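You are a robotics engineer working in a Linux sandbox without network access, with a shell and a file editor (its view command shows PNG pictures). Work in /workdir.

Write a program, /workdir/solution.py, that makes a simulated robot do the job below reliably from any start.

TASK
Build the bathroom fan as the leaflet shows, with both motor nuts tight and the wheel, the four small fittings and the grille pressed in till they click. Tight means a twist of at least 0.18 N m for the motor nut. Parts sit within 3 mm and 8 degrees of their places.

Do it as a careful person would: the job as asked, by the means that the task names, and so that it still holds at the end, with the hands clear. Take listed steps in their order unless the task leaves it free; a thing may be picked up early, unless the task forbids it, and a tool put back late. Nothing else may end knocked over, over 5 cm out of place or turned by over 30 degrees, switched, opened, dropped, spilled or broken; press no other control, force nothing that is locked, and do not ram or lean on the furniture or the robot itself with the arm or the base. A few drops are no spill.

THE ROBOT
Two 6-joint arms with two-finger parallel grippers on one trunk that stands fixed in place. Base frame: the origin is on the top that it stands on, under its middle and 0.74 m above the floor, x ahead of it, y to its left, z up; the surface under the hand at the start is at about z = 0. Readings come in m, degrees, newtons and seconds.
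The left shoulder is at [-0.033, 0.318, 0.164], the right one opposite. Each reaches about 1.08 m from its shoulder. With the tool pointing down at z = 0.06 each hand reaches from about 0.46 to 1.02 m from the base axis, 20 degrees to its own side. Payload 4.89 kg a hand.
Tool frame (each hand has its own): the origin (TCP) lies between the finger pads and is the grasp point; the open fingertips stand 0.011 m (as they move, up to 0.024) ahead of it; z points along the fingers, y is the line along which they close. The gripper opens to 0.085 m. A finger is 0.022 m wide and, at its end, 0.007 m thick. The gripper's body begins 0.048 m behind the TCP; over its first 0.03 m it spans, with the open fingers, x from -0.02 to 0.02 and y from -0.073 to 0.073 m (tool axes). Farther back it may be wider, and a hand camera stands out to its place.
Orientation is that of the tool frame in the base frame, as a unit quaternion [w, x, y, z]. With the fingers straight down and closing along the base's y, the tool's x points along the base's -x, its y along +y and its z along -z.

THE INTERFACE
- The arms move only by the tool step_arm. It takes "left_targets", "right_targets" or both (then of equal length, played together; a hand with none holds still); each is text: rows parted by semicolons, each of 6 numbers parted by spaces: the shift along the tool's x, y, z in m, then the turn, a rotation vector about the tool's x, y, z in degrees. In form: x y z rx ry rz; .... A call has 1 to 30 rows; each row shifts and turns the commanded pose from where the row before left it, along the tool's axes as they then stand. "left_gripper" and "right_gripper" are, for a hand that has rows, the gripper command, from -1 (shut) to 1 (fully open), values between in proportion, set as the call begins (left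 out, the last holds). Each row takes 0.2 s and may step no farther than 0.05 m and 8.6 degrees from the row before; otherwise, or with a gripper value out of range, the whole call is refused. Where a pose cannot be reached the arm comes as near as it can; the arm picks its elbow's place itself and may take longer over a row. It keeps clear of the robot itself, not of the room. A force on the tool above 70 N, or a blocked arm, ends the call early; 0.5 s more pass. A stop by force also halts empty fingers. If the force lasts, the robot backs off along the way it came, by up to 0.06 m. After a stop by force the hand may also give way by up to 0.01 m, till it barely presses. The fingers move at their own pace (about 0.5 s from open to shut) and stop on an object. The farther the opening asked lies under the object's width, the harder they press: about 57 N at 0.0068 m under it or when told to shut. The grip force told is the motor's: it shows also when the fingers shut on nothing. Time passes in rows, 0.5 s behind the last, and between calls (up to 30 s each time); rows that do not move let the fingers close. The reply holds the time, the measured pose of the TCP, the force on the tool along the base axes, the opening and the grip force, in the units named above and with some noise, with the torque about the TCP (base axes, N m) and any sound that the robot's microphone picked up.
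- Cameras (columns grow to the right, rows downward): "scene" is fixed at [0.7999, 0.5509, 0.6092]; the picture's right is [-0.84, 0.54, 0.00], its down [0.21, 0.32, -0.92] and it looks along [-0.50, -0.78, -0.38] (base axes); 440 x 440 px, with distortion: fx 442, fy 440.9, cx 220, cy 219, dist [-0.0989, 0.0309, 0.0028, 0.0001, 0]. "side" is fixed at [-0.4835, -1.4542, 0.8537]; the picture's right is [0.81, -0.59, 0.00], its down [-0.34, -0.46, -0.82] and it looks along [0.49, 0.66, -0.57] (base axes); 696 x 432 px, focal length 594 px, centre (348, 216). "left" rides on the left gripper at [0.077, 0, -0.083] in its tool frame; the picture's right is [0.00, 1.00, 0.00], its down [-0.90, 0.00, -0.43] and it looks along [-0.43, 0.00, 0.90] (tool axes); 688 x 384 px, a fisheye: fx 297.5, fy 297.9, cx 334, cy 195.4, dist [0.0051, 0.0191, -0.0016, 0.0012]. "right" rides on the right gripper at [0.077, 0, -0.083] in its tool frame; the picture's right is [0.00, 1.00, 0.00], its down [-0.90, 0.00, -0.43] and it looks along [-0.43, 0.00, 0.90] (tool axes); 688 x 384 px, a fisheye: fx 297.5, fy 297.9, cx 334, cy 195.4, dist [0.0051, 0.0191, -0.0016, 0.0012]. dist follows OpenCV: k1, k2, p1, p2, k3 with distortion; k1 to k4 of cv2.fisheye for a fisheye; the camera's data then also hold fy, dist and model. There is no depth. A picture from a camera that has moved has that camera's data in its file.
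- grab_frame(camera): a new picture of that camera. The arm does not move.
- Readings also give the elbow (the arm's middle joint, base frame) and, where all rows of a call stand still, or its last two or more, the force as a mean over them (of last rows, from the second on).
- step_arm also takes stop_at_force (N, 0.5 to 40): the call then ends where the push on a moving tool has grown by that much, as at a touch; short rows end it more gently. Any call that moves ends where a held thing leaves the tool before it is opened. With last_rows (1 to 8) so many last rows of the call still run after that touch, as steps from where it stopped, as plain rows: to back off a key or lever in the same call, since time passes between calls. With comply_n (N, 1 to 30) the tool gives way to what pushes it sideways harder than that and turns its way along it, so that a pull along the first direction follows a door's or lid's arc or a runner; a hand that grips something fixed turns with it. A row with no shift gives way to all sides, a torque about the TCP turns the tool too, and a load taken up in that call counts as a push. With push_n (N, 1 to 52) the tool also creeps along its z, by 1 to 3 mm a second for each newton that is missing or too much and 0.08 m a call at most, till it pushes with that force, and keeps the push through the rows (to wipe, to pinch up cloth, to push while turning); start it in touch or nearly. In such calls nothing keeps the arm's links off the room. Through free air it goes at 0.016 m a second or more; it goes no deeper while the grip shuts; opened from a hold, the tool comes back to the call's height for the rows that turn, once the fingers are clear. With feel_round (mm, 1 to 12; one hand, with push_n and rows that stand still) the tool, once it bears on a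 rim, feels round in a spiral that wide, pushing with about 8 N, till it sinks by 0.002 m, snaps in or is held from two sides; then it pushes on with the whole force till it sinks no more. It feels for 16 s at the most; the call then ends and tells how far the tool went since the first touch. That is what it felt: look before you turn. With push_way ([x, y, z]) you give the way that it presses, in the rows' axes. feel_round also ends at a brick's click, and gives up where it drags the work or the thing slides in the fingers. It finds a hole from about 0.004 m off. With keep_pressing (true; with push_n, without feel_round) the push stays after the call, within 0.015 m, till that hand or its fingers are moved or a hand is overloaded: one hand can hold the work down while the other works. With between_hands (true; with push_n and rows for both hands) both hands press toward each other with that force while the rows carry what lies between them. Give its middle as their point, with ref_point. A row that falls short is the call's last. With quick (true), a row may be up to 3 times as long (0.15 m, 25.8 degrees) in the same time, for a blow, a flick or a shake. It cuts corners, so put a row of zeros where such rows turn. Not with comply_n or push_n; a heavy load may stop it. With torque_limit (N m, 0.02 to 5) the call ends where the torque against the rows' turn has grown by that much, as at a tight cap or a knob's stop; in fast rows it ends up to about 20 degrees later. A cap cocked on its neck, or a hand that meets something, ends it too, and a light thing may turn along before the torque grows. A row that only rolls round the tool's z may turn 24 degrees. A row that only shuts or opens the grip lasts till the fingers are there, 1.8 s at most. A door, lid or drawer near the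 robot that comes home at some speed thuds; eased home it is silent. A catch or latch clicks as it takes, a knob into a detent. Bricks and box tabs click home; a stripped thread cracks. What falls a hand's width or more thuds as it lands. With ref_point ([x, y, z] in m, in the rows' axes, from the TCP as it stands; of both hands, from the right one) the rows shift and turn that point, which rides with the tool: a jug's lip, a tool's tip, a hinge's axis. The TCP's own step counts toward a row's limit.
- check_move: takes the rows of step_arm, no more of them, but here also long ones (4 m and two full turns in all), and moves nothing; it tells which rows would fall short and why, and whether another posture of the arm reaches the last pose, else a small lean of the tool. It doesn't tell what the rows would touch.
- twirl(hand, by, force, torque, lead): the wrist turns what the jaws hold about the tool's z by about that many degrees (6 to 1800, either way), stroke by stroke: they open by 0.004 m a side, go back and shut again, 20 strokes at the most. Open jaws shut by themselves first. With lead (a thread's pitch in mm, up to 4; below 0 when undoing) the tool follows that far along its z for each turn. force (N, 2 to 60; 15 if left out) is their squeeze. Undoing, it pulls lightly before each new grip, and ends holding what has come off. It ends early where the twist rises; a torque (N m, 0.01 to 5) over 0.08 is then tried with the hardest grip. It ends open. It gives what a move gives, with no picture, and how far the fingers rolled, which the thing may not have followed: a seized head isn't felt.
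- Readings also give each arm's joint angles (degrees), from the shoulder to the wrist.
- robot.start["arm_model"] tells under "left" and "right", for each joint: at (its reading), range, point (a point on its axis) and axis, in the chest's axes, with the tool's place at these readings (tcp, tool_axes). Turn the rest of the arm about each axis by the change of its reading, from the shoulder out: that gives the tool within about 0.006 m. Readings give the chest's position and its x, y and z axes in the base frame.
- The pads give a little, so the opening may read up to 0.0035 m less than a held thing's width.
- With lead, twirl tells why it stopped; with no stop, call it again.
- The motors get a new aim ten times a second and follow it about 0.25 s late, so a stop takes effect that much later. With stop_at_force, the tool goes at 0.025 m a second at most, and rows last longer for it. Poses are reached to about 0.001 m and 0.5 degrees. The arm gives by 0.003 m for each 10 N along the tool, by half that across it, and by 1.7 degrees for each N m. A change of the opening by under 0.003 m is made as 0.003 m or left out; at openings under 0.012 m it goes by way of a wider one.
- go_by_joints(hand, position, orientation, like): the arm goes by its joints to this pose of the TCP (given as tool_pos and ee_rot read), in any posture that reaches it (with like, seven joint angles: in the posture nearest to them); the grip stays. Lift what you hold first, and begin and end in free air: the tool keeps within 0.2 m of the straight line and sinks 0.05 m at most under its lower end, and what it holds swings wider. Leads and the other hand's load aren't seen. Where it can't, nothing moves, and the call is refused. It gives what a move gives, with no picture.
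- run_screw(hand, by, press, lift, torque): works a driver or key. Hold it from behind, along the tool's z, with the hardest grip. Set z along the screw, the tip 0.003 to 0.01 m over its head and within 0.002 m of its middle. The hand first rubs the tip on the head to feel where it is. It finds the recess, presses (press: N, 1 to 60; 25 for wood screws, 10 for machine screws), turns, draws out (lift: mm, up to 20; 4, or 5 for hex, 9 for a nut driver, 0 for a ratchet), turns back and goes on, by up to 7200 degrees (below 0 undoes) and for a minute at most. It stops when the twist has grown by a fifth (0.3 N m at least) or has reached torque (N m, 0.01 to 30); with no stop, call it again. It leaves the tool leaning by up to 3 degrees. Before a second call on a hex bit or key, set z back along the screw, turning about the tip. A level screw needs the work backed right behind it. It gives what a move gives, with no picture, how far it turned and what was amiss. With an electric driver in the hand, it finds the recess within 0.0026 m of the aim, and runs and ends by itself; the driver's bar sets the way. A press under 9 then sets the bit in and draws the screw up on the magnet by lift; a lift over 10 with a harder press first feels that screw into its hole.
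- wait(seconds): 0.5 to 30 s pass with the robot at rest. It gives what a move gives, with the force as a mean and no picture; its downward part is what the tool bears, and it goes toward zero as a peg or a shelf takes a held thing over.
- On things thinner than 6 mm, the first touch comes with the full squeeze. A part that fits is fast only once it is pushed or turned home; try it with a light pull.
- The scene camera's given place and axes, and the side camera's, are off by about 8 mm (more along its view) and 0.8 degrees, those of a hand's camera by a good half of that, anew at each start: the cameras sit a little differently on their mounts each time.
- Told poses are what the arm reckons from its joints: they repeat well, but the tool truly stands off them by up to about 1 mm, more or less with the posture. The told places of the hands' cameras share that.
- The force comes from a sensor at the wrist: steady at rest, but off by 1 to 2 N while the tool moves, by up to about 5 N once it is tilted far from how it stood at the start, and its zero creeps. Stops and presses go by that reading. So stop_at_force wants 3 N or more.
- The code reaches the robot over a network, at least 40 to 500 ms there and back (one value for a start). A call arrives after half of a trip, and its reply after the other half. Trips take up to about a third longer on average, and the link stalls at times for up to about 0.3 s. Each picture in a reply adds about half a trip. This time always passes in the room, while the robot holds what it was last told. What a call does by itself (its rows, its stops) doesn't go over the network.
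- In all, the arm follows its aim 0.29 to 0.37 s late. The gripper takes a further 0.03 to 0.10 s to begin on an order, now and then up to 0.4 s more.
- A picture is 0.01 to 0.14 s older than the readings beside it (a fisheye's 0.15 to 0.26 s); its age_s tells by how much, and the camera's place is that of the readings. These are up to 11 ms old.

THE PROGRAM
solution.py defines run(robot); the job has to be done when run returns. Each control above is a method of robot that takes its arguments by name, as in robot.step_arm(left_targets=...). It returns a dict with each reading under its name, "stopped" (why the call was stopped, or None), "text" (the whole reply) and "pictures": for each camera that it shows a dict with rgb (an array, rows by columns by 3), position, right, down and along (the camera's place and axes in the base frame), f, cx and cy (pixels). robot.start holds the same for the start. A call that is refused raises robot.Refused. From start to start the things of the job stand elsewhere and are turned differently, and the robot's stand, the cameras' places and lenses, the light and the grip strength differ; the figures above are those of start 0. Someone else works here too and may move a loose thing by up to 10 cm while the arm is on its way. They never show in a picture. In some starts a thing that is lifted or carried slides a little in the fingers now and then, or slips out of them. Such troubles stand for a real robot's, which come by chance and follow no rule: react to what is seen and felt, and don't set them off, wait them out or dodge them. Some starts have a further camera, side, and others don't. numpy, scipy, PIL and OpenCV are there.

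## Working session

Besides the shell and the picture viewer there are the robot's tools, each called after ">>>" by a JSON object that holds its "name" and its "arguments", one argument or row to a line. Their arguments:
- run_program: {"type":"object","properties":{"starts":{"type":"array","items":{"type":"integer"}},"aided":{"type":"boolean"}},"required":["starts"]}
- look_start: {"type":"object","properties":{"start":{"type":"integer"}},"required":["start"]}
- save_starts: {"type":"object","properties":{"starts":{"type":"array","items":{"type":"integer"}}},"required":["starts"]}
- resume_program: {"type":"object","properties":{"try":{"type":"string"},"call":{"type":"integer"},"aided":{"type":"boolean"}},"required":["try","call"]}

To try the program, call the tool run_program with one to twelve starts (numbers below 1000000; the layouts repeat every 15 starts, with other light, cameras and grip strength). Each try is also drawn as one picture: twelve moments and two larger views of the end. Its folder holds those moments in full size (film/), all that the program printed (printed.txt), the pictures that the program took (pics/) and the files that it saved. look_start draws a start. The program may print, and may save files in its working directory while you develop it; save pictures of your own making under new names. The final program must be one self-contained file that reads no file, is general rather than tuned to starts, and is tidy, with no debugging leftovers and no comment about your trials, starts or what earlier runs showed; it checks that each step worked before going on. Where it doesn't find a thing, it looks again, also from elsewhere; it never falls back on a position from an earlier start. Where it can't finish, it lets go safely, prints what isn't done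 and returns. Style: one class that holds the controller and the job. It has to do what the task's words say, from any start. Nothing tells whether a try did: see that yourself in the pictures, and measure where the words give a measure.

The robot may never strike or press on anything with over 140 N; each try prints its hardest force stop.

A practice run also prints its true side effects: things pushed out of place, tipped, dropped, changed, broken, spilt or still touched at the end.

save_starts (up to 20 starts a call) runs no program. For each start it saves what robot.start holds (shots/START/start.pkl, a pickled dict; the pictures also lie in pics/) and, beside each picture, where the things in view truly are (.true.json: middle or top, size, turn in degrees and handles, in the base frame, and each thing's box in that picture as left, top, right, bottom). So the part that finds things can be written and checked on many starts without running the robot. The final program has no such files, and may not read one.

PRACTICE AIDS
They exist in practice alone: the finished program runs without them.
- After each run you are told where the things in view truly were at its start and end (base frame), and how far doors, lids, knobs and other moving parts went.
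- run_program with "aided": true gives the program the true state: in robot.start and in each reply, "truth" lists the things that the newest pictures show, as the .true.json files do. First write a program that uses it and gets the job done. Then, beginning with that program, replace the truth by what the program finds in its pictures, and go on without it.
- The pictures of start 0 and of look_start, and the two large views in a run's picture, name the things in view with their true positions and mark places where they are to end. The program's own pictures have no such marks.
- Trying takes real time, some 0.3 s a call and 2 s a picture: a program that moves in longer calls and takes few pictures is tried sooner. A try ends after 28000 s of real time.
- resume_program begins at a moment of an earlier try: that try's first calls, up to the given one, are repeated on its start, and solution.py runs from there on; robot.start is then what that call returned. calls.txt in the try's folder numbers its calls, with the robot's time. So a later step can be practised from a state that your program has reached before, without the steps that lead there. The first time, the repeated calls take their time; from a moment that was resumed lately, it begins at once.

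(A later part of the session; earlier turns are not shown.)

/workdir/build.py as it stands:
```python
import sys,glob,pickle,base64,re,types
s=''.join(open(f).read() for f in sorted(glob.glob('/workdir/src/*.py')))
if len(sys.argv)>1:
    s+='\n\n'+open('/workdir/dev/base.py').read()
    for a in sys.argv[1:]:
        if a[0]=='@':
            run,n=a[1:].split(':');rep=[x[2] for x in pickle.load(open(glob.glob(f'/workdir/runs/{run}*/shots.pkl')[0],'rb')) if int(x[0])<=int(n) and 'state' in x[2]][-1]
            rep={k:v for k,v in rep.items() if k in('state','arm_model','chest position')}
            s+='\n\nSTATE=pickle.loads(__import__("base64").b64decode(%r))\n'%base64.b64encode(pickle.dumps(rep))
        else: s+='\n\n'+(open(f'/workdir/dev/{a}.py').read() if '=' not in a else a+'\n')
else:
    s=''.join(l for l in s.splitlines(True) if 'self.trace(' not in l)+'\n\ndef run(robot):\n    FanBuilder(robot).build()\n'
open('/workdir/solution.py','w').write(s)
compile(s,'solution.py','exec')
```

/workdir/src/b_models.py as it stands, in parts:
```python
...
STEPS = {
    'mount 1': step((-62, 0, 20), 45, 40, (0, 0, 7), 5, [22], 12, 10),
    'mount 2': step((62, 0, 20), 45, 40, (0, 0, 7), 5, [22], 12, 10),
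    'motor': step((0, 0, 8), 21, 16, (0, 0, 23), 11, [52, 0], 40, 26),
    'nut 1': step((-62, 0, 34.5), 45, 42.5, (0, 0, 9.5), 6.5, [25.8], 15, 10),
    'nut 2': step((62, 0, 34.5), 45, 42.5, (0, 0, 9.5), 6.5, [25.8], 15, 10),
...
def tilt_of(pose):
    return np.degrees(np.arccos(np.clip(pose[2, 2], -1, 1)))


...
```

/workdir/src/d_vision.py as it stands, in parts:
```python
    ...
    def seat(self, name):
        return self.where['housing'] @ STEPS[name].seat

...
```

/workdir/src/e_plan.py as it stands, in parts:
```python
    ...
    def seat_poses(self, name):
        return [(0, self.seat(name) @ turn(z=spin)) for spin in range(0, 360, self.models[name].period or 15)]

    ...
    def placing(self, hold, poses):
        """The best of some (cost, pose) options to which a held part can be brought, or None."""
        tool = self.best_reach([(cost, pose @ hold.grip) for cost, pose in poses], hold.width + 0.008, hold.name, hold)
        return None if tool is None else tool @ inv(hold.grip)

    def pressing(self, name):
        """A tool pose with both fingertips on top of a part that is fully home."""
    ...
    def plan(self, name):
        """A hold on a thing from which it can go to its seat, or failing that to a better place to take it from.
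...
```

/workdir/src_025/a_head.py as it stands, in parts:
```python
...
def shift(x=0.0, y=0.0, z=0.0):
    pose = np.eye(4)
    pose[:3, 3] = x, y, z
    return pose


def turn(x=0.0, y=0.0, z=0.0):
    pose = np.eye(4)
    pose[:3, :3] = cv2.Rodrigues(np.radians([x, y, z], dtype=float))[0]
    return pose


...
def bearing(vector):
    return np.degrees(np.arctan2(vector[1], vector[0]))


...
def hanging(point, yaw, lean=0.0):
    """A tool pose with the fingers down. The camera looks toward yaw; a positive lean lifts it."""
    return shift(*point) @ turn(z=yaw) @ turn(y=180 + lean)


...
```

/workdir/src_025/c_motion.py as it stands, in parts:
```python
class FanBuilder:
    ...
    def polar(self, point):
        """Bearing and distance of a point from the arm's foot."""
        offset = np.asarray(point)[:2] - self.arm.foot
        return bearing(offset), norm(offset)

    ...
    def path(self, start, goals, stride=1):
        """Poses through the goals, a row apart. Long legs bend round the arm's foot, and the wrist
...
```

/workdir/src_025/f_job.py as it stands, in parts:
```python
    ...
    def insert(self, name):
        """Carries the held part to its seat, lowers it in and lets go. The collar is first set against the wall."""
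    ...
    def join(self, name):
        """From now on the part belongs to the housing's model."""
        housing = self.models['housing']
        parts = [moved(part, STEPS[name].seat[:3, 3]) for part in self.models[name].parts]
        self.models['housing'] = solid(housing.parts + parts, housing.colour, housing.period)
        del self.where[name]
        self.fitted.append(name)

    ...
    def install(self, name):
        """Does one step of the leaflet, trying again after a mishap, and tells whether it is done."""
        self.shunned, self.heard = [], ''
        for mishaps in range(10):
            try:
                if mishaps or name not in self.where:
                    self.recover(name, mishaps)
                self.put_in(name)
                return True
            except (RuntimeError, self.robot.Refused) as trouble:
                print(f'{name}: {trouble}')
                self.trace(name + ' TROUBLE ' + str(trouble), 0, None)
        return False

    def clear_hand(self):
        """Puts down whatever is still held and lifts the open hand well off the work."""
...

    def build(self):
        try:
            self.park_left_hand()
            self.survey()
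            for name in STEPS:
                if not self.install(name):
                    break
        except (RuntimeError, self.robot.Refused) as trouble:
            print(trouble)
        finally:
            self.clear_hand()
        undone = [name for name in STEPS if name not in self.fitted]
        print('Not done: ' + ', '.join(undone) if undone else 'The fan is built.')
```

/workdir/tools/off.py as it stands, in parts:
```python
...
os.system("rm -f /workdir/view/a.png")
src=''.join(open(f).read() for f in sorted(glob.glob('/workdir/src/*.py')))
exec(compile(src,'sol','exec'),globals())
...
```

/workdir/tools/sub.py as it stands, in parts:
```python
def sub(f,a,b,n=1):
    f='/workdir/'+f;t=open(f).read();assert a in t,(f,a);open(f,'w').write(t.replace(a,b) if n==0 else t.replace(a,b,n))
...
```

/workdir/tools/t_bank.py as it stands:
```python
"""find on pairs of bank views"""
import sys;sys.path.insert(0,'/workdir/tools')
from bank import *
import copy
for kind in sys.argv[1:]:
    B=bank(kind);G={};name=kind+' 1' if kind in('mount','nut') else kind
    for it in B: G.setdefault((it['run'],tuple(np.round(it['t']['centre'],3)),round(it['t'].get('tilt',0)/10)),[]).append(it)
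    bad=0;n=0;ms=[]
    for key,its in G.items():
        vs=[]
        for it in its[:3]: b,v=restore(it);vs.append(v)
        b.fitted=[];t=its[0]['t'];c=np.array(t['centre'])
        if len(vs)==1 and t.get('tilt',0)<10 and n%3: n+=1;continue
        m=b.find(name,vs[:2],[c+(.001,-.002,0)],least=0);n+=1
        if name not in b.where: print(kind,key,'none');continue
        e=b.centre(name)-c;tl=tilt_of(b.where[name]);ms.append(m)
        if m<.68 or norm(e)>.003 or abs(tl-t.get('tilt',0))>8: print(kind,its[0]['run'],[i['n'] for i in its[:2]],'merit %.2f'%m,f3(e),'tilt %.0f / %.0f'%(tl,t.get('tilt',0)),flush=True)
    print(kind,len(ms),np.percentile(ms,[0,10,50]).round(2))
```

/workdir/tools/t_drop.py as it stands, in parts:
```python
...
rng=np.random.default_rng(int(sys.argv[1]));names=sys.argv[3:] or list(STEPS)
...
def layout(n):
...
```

```bash
cd /workdir && cat > tools/t_seats.py <<'E'
"""planner-only: every seat for random housing poses. python3 tools/t_seats.py seed count"""
import sys;sys.path.insert(0,'/workdir/tools')
exec(open('/workdir/tools/t_drop.py').read().split('for trial in')[0])
for trial in range(int(sys.argv[2])):
    b=layout(0);x,y=rng.uniform(.275,.38),rng.uniform(-.635,-.56)
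    yaw=rng.uniform(-180,180) if trial%2 else bearing(b.arm.foot-(x,y))+rng.uniform(-25,25) if trial%4 else rng.uniform(-30,30)
    b.where['housing']=shift(x,y)@turn(z=yaw);s=''
    for name in STEPS:
        for k in STEPS:
            if k not in('grille',name): b.where.pop(k,None)
        b.where[name]=shift(.36,-.3 if name=='grille' else -.88,.006)@turn(z=rng.uniform(0,360))
        try:
            h=b.plan(name)
            if not h.direct: s+=f' [{name}: not direct]'
            elif 180-tilt_of(h.tool)>1: s+=' %s:%.0f'%(name[:3],180-tilt_of(h.tool))
            b.where[name]=b.seat(name);b.aim=b.placing(h,b.seat_poses(name))@h.grip if h.direct else b.aim;b.pressing(name)
        except RuntimeError as e: s+=f' [{name}: {e}]'
        b.aim=hanging((.33,-.7,.2),0);b.join(name)
    print('%.3f %.3f %4.0f r(collar) %.3f'%(x,y,yaw,b.polar(b.seat('collar')[:3,3])[1]),s,flush=True)
E
export OMP_NUM_THREADS=1; (timeout 400 python3 tools/t_seats.py 1 24 > /tmp/d1.txt 2>&1 & timeout 400 python3 tools/t_seats.py 2 24 > /tmp/d2.txt 2>&1; wait); cat /tmp/d1.txt /tmp/d2.txt | sort -k5,5n | cut -c1-150
```

```text
0.283 -0.563  149 r(collar) 0.142  mou:5 [nut 2: not direct] col:20 [collar: there is no room to press it]
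0.278 -0.584  151 r(collar) 0.153  mou:5 col:20
0.296 -0.569  157 r(collar) 0.159  mou:5 col:15
0.277 -0.611  153 r(collar) 0.173  mou:5 col:10
0.289 -0.606  133 r(collar) 0.175  col:5
0.304 -0.592  160 r(collar) 0.183  col:10
0.307 -0.605  159 r(collar) 0.194  col:5
0.360 -0.576  150 r(collar) 0.216 
0.329 -0.626  149 r(collar) 0.218 
0.355 -0.590  150 r(collar) 0.218 
0.348 -0.622  140 r(collar) 0.230 
0.344 -0.618  160 r(collar) 0.231 
0.378 -0.602  141 r(collar) 0.246 
0.376 -0.605  139 r(collar) 0.247 
0.377 -0.609  158 r(collar) 0.249 
0.374 -0.617  155 r(collar) 0.250 
0.328 -0.597   91 r(collar) 0.272 
0.319 -0.615   84 r(collar) 0.281 
0.320 -0.602   75 r(collar) 0.298 
0.289 -0.589 -129 r(collar) 0.306 
0.315 -0.634 -151 r(collar) 0.312 
0.376 -0.582   86 r(collar) 0.327 
0.341 -0.562   66 r(collar) 0.333 
0.375 -0.577 -133 r(collar) 0.338 
0.353 -0.632   72 r(collar) 0.345 
0.350 -0.614 -132 r(collar) 0.354 
0.311 -0.594 -109 r(collar) 0.358 
0.334 -0.581 -111 r(collar) 0.360 
0.328 -0.563  -98 r(collar) 0.363 
0.311 -0.596 -102 r(collar) 0.371 
0.302 -0.613   19 r(collar) 0.389 
0.284 -0.616    7 r(collar) 0.390 
0.293 -0.621    6 r(collar) 0.401 
0.304 -0.594    3 r(collar) 0.402 
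0.315 -0.606   14 r(collar) 0.405 
0.287 -0.608  -24 r(collar) 0.414 
0.304 -0.634    9 r(collar) 0.414 
0.337 -0.572   14 r(collar) 0.414 
0.301 -0.590  -23 r(collar) 0.415 
0.330 -0.599   15 r(collar) 0.415 
0.329 -0.564  -21 r(collar) 0.426 
0.374 -0.586   31 r(collar) 0.432 
0.322 -0.607   -8 r(collar) 0.434 
0.376 -0.631 -105 r(collar) 0.435 
0.344 -0.565   -9 r(collar) 0.437 
0.352 -0.569  -23 r(collar) 0.450 
0.323 -0.625  -35 r(collar) 0.455 
0.354 -0.602  -17 r(collar) 0.465 
```

```bash
cd /workdir && sed -i "s#glob.glob('/workdir/src/\*.py')#glob.glob('/workdir/'+os.environ.get('SRC','src')+'/*.py')#" tools/off.py && export OMP_NUM_THREADS=1; K="nut mount gland receptacle sensor capacitor collar motor"; (python3 tools/t_bank.py $K > /tmp/b_new.txt 2>&1 & SRC=src_025 python3 tools/t_bank.py $K > /tmp/b_old.txt 2>&1; wait); diff /tmp/b_old.txt /tmp/b_new.txt | cut -c1-120; grep -c merit /tmp/b_old.txt /tmp/b_new.txt
```

```text
2c2
< nut 022_start4 ['254', '262'] merit 0.64 [-0.3 -0.5 -0.4] tilt 0 / 0
---
> nut 022_start4 ['254', '262'] merit 0.64 [-0.3 -0.5 -0.5] tilt 0 / 0
4c4
< nut 022_start9 ['231'] merit 0.58 [-0.1 0.0 -0.8] tilt 90 / 90
---
> nut 022_start9 ['231'] merit 0.56 [-0.5 -0.2 -0.8] tilt 90 / 90
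6,7c6,7
< nut 023_start22 ['192', '200'] merit 0.51 [-0.2 -0.0 0.4] tilt 27 / 30
< nut 50 [0.51 0.73 0.83]
---
> nut 023_start22 ['192', '200'] merit 0.63 [-0.0 0.2 0.5] tilt 35 / 30
> nut 50 [0.56 0.73 0.83]
20c20
< capacitor 023_start17 ['432', '440'] merit 0.66 [-1.3 0.5 -0.4] tilt 90 / 90
---
> capacitor 023_start17 ['432', '440'] merit 0.64 [-1.3 0.6 -0.4] tilt 90 / 90
22,23c22
< capacitor 32 [0.49 0.67 0.77]
< collar 022_start0 ['480', '483'] merit 0.33 [-12.3 -11.6 2.5] tilt 90 / 1
---
> capacitor 32 [0.49 0.67 0.78]
26,28c25,27
< collar 022_start7 ['515', '518'] merit 0.65 [-1.0 4.0 1.3] tilt 1 / 2
< collar 023_start12 ['710'] merit 0.42 [-2.0 -3.1 0.0] tilt 90 / 1
< collar 023_start17 ['572', '606'] merit 0.69 [0.7 3.0 6.4] tilt 0 / 2
---
> collar 022_start7 ['515', '518'] merit 0.61 [-0.9 4.4 2.4] tilt 1 / 2
> collar 023_start12 ['710'] merit 0.46 [-2.9 12.3 2.2] tilt 90 / 1
> collar 023_start17 ['572', '606'] merit 0.34 [-4.5 -3.5 -0.4] tilt 90 / 2
30,32c29,31
< collar 023_start8 ['513'] merit 0.35 [7.0 9.7 -0.4] tilt 90 / 1
< collar 023_start9 ['1191'] merit 0.43 [-9.4 -2.7 0.6] tilt 90 / 1
< collar 26 [0.02 0.36 0.8 ]
---
> collar 023_start8 ['513'] merit 0.28 [1.5 10.6 -0.5] tilt 90 / 1
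> collar 023_start9 ['1191'] merit 0.51 [5.4 3.4 0.2] tilt 90 / 1
> collar 26 [0.02 0.35 0.79]
/tmp/b_old.txt:24
/tmp/b_new.txt:23
```

```bash
cd /workdir && python3 - <<'E'
import sys;sys.path.insert(0,'tools')
from sub import *
F='src/f_job.py'
sub(F,'''            except (RuntimeError, self.robot.Refused) as trouble:
                print(f'{name}: {trouble}')''','''            except (RuntimeError, ValueError, self.robot.Refused) as trouble:
                print(f'{name}: {trouble}')''')
sub(F,'''        except (RuntimeError, self.robot.Refused) as trouble:
            print(trouble)
        finally:
            self.clear_hand()
''','''        except Exception as trouble:
            print(f'Giving up: {trouble}')
        self.clear_hand()
''')
sub(F,'''    def build(self):
''','''    def build(self):
        """Does the steps in order, as far as they go, and says how it ended."""
''')
E
python3 build.py && awk 'length>120{print FNR": "$0}' solution.py; python3 - <<'E'
import ast,re,collections
s=open('/workdir/solution.py').read();t=ast.parse(s)
words=collections.Counter(re.findall(r'\w+',s))
names=[n.name for n in ast.walk(t) if isinstance(n,(ast.FunctionDef,ast.ClassDef))]+[x.id for n in t.body if isinstance(n,ast.Assign) for tg in n.targets for x in ast.walk(tg) if isinstance(x,ast.Name)]+[a.asname or a.name for n in t.body if isinstance(n,(ast.Import,ast.ImportFrom)) for a in n.names]
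print('used once:',[n for n in names if words[n]<2])
for f in ast.walk(t):
    if isinstance(f,ast.FunctionDef):
        st={x.id for x in ast.walk(f) if isinstance(x,ast.Name) and isinstance(x.ctx,ast.Store)}|{a.arg for a in f.args.args}
        ld={x.id for x in ast.walk(f) if isinstance(x,ast.Name) and isinstance(x.ctx,ast.Load)}
        if st-ld-{'_','self'}: print(f.name,st-ld-{'_','self'})
print([l for l in s.split('\n') if '#' in l]); print('open(' in s,'truth' in s,'trace' in s)
E
```

```text
889:             found = self.fit(name, raised(pose, -self.gaps(carry(pose, outline), 0.02, name).min()), views, slack, spans)
1168:             cost = self.effort(pose @ grip) + 800 * offset + (180 - tilt_of(stand @ grip)) ** 2 / (10 if direct else 300)
used once: ['__init__']
mount_camera {'height', 'width', 'count'}
['# ---- solid models', 'SHADOW = (0.56, 0.5, 0.4)  # what is left of a colour where only the table lights it', '# Further grips for a big part that has fallen over: the handle, its turn about z, the bite and the width.', 'GIVE = 0.0003  # m that the arm yields to each newton', 'TIGHT = 0.22  # N m, with a margin over the 0.18 that a nut needs', "SLANTING = (-10, 50, 35)  # leans at which the camera sees a thing's side as well as its top", '# ---- pictures of the models', '    # ---- the arm', '    # ---- seeing', '    # ---- planning', '    # ---- the job']
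False False False
```

```bash
cd /workdir && wc -l src/*.py && awk 'length>120 {print FILENAME": "FNR": "$0}' src/*.py && grep -n "def mount_camera" -A40 src/*.py
```

```text
   86 src/a_head.py
  412 src/b_models.py
  213 src/c_motion.py
  385 src/d_vision.py
  184 src/e_plan.py
  278 src/f_job.py
 1558 total
src/d_vision.py: 178:             found = self.fit(name, raised(pose, -self.gaps(carry(pose, outline), 0.02, name).min()), views, slack, spans)
src/e_plan.py: 79:             cost = self.effort(pose @ grip) + 800 * offset + (180 - tilt_of(stand @ grip)) ** 2 / (10 if direct else 300)
src/d_vision.py:24:    def mount_camera(self, view):
src/d_vision.py-25-        view.pose = view.told @ self.mounting
src/d_vision.py-26-        height, width = view.image.shape[:2]
src/d_vision.py-27-        lit = cv2.blur(view.image.max(axis=2), (5, 5)) > 6
src/d_vision.py-28-        count, labels = cv2.connectedComponents(1 - lit.astype(np.uint8))
src/d_vision.py-29-        corners = labels[[0, 0, -1, -1], [0, -1, 0, -1]]
src/d_vision.py-30-        clear = np.uint8(~np.isin(labels, corners[corners > 0]))
src/d_vision.py-31-        clear = cv2.erode(clear, np.ones((13, 13)), borderValue=0)
src/d_vision.py-32-        for piece in hand_pieces(round(view.gap, 3))[:11] + [view.load] * (view.load is not None):
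src/d_vision.py-33-            hull = cv2.convexHull(project(view, carry(view.tool, piece)).round().astype(np.int32))
src/d_vision.py-34-            cv2.fillConvexPoly(clear, hull, 0)
src/d_vision.py-35-            cv2.polylines(clear, [hull], True, 0, 7)
src/d_vision.py-36-        view.clear = clear.astype(np.float32)
src/d_vision.py-37-
src/d_vision.py-38-    def remount(self, mounting, views):
src/d_vision.py-39-        self.mounting = mounting
src/d_vision.py-40-        for view in views:
src/d_vision.py-41-            self.mount_camera(view)
src/d_vision.py-42-
src/d_vision.py-43-    def scene(self, *without):
src/d_vision.py-44-        return [(self.models[name], pose) for name, pose in self.where.items() if name not in without]
src/d_vision.py-45-
src/d_vision.py-46-    def fit(self, name, pose, views, slack, spans=(6, 4, 2.5, 2), axes=np.eye(3), calibrate=False):
src/d_vision.py-47-        """Moves a model onto the edges in the views. Slack holds how far it is likely to be off: shifts
src/d_vision.py-48-        along the axes in mm and turns about them in degrees. Returns the pose, the count of the model's
src/d_vision.py-49-        edge points in view and the share of them that the pictures bear out."""
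src/d_vision.py-50-        model, others = self.models[name], self.scene(name)
src/d_vision.py-51-        units = np.tile(np.repeat([0.001, np.pi / 180], 3), 2)
src/d_vision.py-52-        scale, total = units * np.r_[slack, CAMERA_SLACK if calibrate else np.zeros(6)], np.zeros(12)
src/d_vision.py-53-        for span in spans:
src/d_vision.py-54-            middle, terms = carry(pose, model.centre), []
src/d_vision.py-55-            for view in views:
src/d_vision.py-56-                edges = expected_edges(view, model, pose, others)
src/d_vision.py-57-                if len(edges.points) < 8:
src/d_vision.py-58-                    continue
src/d_vision.py-59-                nudged = project(view, edges.points + 1e-5 * np.eye(3)[:, None])
src/d_vision.py-60-                pull = ((nudged - edges.pixels) * edges.normals).sum(axis=2).T / 1e-5
src/d_vision.py-61-                camera = view.pose[:3, :3]
src/d_vision.py-62-                rates = np.hstack([pull @ axes, np.cross(edges.points - middle, pull) @ axes, -pull @ camera,
src/d_vision.py-63-                                   -np.cross(edges.points - view.pose[:3, 3], pull) @ camera]) * scale
src/d_vision.py-64-                terms.append((rates, *match_edges(view, edges, span), edges.leeway))
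```

```bash
cd /workdir && cat build.py && cat tools/sub.py && ls runs | tail -20
```

```text
import sys,glob,pickle,base64,re,types
s=''.join(open(f).read() for f in sorted(glob.glob('/workdir/src/*.py')))
if len(sys.argv)>1:
    s+='\n\n'+open('/workdir/dev/base.py').read()
    for a in sys.argv[1:]:
        if a[0]=='@':
            run,n=a[1:].split(':');rep=[x[2] for x in pickle.load(open(glob.glob(f'/workdir/runs/{run}*/shots.pkl')[0],'rb')) if int(x[0])<=int(n) and 'state' in x[2]][-1]
            rep={k:v for k,v in rep.items() if k in('state','arm_model','chest position')}
            s+='\n\nSTATE=pickle.loads(__import__("base64").b64decode(%r))\n'%base64.b64encode(pickle.dumps(rep))
        else: s+='\n\n'+(open(f'/workdir/dev/{a}.py').read() if '=' not in a else a+'\n')
else:
    s=''.join(l for l in s.splitlines(True) if 'self.trace(' not in l)+'\n\ndef run(robot):\n    FanBuilder(robot).build()\n'
open('/workdir/solution.py','w').write(s)
compile(s,'solution.py','exec')
def sub(f,a,b,n=1):
    f='/workdir/'+f;t=open(f).read();assert a in t,(f,a);open(f,'w').write(t.replace(a,b) if n==0 else t.replace(a,b,n))
def between(f,a,b,new):
    f='/workdir/'+f;t=open(f).read();i=t.index(a);j=t.index(b,i) if b else len(t);open(f,'w').write(t[:i]+new+t[j:])
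025_start43
025_start44
025_start45
025_start46
025_start47
025_start48
025_start49
025_start50
025_start51
025_start52
025_start54
mock1
mock10
mock11
mock2
mock3
mock4
mock7
mock8
mock9
```

```bash
cd /workdir && cat src/a_head.py src/c_motion.py
```

```text
"""Builds the bathroom fan in the leaflet's order.

Every thing is a small solid model that is fitted to the edges in the hand cameras' pictures.
The right hand does the work; the left one is parked out of its way.
Poses are 4 x 4 matrices in metres and angles are degrees; the models are written in millimetres.
"""
import contextlib
import functools
import heapq
import itertools
import time
from operator import attrgetter
from types import SimpleNamespace as Record

import cv2
import numpy as np
from numpy.linalg import inv, norm
from scipy.spatial.transform import Rotation


def shift(x=0.0, y=0.0, z=0.0):
    pose = np.eye(4)
    pose[:3, 3] = x, y, z
    return pose


def turn(x=0.0, y=0.0, z=0.0):
    pose = np.eye(4)
    pose[:3, :3] = cv2.Rodrigues(np.radians([x, y, z], dtype=float))[0]
    return pose


def turn_of(pose):
    return Rotation.from_matrix(pose[:3, :3]).as_rotvec(degrees=True)


def carry(pose, points):
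    return np.asarray(points) @ pose[:3, :3].T + pose[:3, 3]


def wrap(angle, period=360):
    return (angle + period / 2) % period - period / 2


def bearing(vector):
    return np.degrees(np.arctan2(vector[1], vector[0]))


def heading_to(angle):
    return np.array([np.cos(np.radians(angle)), np.sin(np.radians(angle)), 0.0])


def hanging(point, yaw, lean=0.0):
    """A tool pose with the fingers down. The camera looks toward yaw; a positive lean lifts it."""
    return shift(*point) @ turn(z=yaw) @ turn(y=180 + lean)


def yaw_of(pose):
    return bearing(pose[:3, 1]) - 90


def raised(pose, height):
    return shift(z=height) @ pose


def apart(first, second):
    """The distance and the angle between two poses."""
    return norm(first[:3, 3] - second[:3, 3]), norm(turn_of(inv(first) @ second))


def cheapest_first(options, surcharge):
    """Yields the items of (cost, item) pairs by their full cost, working out a surcharge only once it matters."""
    queue = sorted((cost, number, False) for number, (cost, _) in enumerate(options))
    while queue:
        cost, number, complete = heapq.heappop(queue)
        if complete and cost < np.inf:
            yield options[number][1]
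        elif not complete:
            heapq.heappush(queue, (cost + surcharge(options[number][1]), number, True))


def rows(start, poses):
    steps = [inv(a) @ b for a, b in zip([start] + poses, poses)]
    return '; '.join(' '.join(f'{value:.6f}' for value in [*step[:3, 3], *turn_of(step)]) for step in steps)


class FanBuilder:
    """The controller of the arm, the vision and the job."""

    def __init__(self, robot):
        self.robot = robot
        self.reading = dict(robot.start)
        self.arm = self.read_arm()
        self.aim = self.tool()
        self.way = UP
        self.eye = inv(self.aim) @ camera_pose(robot.start['pictures']['right'])
        self.mounting = np.eye(4)
        self.tint = None
        self.models = {name: MODELS[kind_of(name)] for name in ('foot', 'housing', *BOARDS, *STEPS)}
        self.where = {'foot': shift(*self.arm.foot)}
        self.homes = {}
        self.fitted = []
        self.held = None
        self.shunned = []
        self.heard = ''

    # ---- the arm

    def tool(self, hand='right'):
        w, x, y, z = self.reading[hand + '_ee_rot']
        pose = shift(*self.reading[hand + '_tool_pos'])
        pose[:3, :3] = Rotation.from_quat([x, y, z, w]).as_matrix()
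        return pose

    def gap(self):
        return self.reading['right_finger_gap']

    def wrist(self):
        return self.reading['right_joint angles'][-1]

    def read_arm(self):
        model = self.reading['arm_model']['right']
        joints = [i for i, axis in enumerate(model['axis']) if norm(axis) > 0.5]
        chest = np.array(self.reading['chest position'])
        home = shift(*(chest + model['tcp']))
        home[:3, :3] = np.transpose(model['tool_axes'])
        arm = Record(joints=joints, home=home, **{key: np.array(model[key], float)[joints]
                                                  for key in ('at', 'range', 'point', 'axis')})
        arm.point += chest
        arm.foot = arm.point[0, :2]
        return arm

    def polar(self, point):
        """Bearing and distance of a point from the arm's foot."""
        offset = np.asarray(point)[:2] - self.arm.foot
        return bearing(offset), norm(offset)

    def forward(self, angles):
        """The tool's pose, and each joint's point and axis, at these joint angles."""
        pose, points, axes = np.eye(4), [], []
        for point, axis, change in zip(self.arm.point, self.arm.axis, angles - self.arm.at):
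            points.append(carry(pose, point))
            axes.append(pose[:3, :3] @ axis)
            link = turn(*(axis * change))
            link[:3, 3] = point - link[:3, :3] @ point
            pose = pose @ link
        return pose @ self.arm.home, np.array(points), np.array(axes)

    def posture(self, goal):
        """Joint angles for a tool pose with the elbow up, or None where it is out of the joints' reach."""
        heading, distance = self.polar(carry(goal, [0, 0, -WRIST_LENGTH]))
        heading -= np.degrees(np.arcsin(min(1, WRIST_OFFSET / distance)))
        angles = np.array([heading, 0, 110, 110, 90, wrap(heading - yaw_of(goal))])
        for _ in range(25):
            pose, points, axes = self.forward(angles)
            miss = np.r_[goal[:3, 3] - pose[:3, 3], np.radians(turn_of(goal @ inv(pose)))]
            if norm(miss) < 1e-3:
                angles[5] = wrap(angles[5])
                inside = (angles > self.arm.range[:, 0] + 2) & (angles < self.arm.range[:, 1] - 2)
                return angles if inside.all() and 12 < angles[4] < 168 else None
            rates = np.vstack([np.cross(axes, pose[:3, 3] - points).T, axes.T])
            step = np.degrees(np.linalg.solve(rates.T @ rates + 1e-5 * np.eye(6), rates.T @ miss))
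            angles = angles + step * min(1, 25 / np.abs(step).max())
        return None

    def path(self, start, goals, stride=1):
        """Poses through the goals, a row apart. Long legs bend round the arm's foot, and the wrist
        turns the way that its range allows."""
        angles, poses = np.array(self.reading['right_joint angles'])[self.arm.joints], []
        for goal in goals:
            yaw, swing = yaw_of(start), wrap(yaw_of(goal) - yaw_of(start))
            ahead = self.posture(goal)
            if ahead is not None:
                rough = ahead[0] - angles[0] - ahead[5] + angles[5]
                swing, angles = rough + wrap(swing - rough), ahead
            lean = turn(z=-yaw) @ shift(*-start[:3, 3]) @ start
            bend = turn_of(inv(lean) @ turn(z=-yaw_of(goal)) @ goal)
            (first, near), (last, far) = self.polar(start[:3, 3]), self.polar(goal[:3, 3])
            arc = np.radians(abs(last - first)) * max(near, far)
            length = norm([arc, far - near, goal[2, 3] - start[2, 3]])
            count = int(max(length / 0.048, norm([swing, norm(bend)]) / 8.2) / stride) + 1
            for s in np.arange(1, count + 1) / count:
                point = (1 - s) * start[:3, 3] + s * goal[:3, 3]
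                if arc > 0.1:
                    point[:2] = self.arm.foot + (near + s * (far - near)) * heading_to(first + s * (last - first))[:2]
                poses.append(shift(*point) @ turn(z=yaw + s * swing) @ lean @ turn(*(s * bend)))
            start = goal
        return poses

    def call(self, control, **arguments):
        reply = getattr(self.robot, control)(**arguments)
        self.reading.update(reply)
        self.heard += reply.get('heard') or ''
        return reply

    def go(self, *goals, opening=None, **options):
        """Moves the right hand through the goals and returns why it stopped early, or None."""
        if opening is not None:
            options['right_gripper'] = float(np.clip(2 * opening / WIDEST - 1, -1, 1))
        poses = self.path(self.aim, goals or [self.aim])
        for first in range(0, len(poses), 30):
            batch = poses[first:first + 30]
            reply = self.call('step_arm', right_targets=rows(self.aim, batch), **options)
            self.aim, reached = batch[-1].copy(), self.tool()
            miss = inv(self.aim) @ reached
            if 'now the measured one' in reply['text'] or norm(turn_of(miss)) > 1.5:
                self.aim = reached
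            elif reply['stopped'] or norm(miss[:3, 3]) > 0.002:
                self.aim[:3, 3] = reached[:3, 3]
            if self.held and (self.reading['right_grasp_force'] < 2 or 'left the tool' in (reply['stopped'] or '')):
                self.held = None
                raise RuntimeError('it has left the fingers')
            if reply['stopped']:
                return reply['stopped']
        return None

    def move(self, *goals, **options):
        """A move through free air."""
        if self.go(*goals, **options) or apart(self.tool(), goals[-1])[0] > 0.008:
            self.shunned.append(goals[-1])
            raise RuntimeError('the hand did not get through')

    def push(self, force, rows_long=4, **options):
        """Presses straight down from where the hand is and returns what that tells."""
        told = self.go(*[self.aim] * rows_long, push_n=force, push_way=(-self.aim[2, :3]).round(4).tolist(), **options)
        self.aim[:3, 3] = self.tool()[:3, 3] - (0, 0, GIVE * self.reading['right_ft_force'][2])
        return told or ''

    def roll(self, angle, **options):
        """Rolls the hand about its own axis and returns why it stopped early, or None."""
        count = int(abs(angle) / 23.5) + 1
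        reply = self.call('step_arm', right_targets='; '.join([f'0 0 0 0 0 {angle / count:.3f}'] * count), **options)
        self.aim = self.tool() if reply['stopped'] else self.aim @ turn(z=angle)
        return reply['stopped']

    def settle(self, goal, within=0.0007):
        """Goes to a goal close by and takes out what is left between it and the measured pose."""
        for _ in range(3):
            miss, lag = inv(goal) @ self.tool(), inv(self.aim) @ self.tool()
            if norm(miss[:2, 3]) < within and abs(miss[2, 3]) < within + 0.0005 and norm(turn_of(miss)) < 0.6:
                return
            gain = 0.5 if norm(lag[:3, 3]) < 0.0015 else 0.8
            self.aim = self.aim @ shift(*(gain * lag[:3, 3])) @ turn(*(0.6 * turn_of(lag)))
            self.go(goal)

    def way_up(self, tool, way=UP, load=None):
        """The pose, along this way from the tool's, from which the hand passes over everything on the bench."""
        points, load = hand_points(0.03)[::5], load or self.held
        if load:
            points = np.vstack([points, carry(inv(load.grip), self.models[load.name].corners)])
        lack = SAFE_HEIGHT - carry(tool, points)[:, 2].min()
        return shift(*way * max(0, lack) / way[2]) @ tool

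    def swung_out(self, tool):
        """The pose moved away from the arm's foot till the hand can turn freely."""
        heading, distance = self.polar(tool[:3, 3])
        wrist = distance - WRIST_LENGTH * tool[:3, 2] @ heading_to(heading)
        return shift(*heading_to(heading) * max(0, 0.22 - distance, 0.28 - wrist)) @ tool

    def route(self, goal, way=UP, load=None):
        """Poses that lead up, across the bench and down along the way to the goal."""
        first, last, poses = self.way_up(self.aim, self.way), self.way_up(goal, way, load), [self.aim]
        across = [self.way_up(self.swung_out(pose), load=load) for pose in [first, *self.path(first, [last], 2.9)]]
        for pose in [first, *across, last]:
            if not np.allclose(pose, poses[-1], atol=0.002) and not np.allclose(pose, goal, atol=0.002):
                poses.append(pose)
        return poses[1:] + [goal]

    def in_reach(self, goal, way=UP, load=None):
        """Whether the arm can travel to the goal without meeting the robot itself."""
        goals = self.route(goal, way, load)[:29] + [shift(*way * 0.015) @ self.way_up(goal, way, load)]
        return 'fall short' not in self.robot.check_move(right_targets=rows(self.aim, goals))['text']

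    def rise(self):
        """Lifts the hand to the travelling height, the way it came down or else straight up."""
        for way in (self.way, UP):
            above = self.way_up(self.aim, way)
            if apart(self.aim, above)[0] > 0.003:
                self.go(above)
        self.way = UP
        if apart(self.aim, self.way_up(self.aim))[0] > 0.015:
            raise RuntimeError('the hand does not come up')

    def travel(self, goal, way=UP, **options):
        """Goes straight to a goal right above or below, and to any other by way of the travelling height."""
        distance, angle = apart(shift(z=goal[2, 3] - self.aim[2, 3]) @ self.aim, goal)
        if distance < 0.008 and angle < 12:
            self.move(goal, **options)
        else:
            self.rise()
            self.move(*self.route(goal, way), **options)
        self.way = way

    def park_left_hand(self):
        start = self.tool('left')
        corners = [start[:3, 3], [PARKING[0], start[1, 3], PARKING[2]], PARKING]
        poses = [shift(*(point - start[:3, 3])) @ start for a, b in zip(corners, corners[1:])
                 for point in np.linspace(a, b, int(norm(np.subtract(a, b)) / 0.045) + 2)[1:]]
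        self.call('step_arm', left_targets=rows(start, poses))
```

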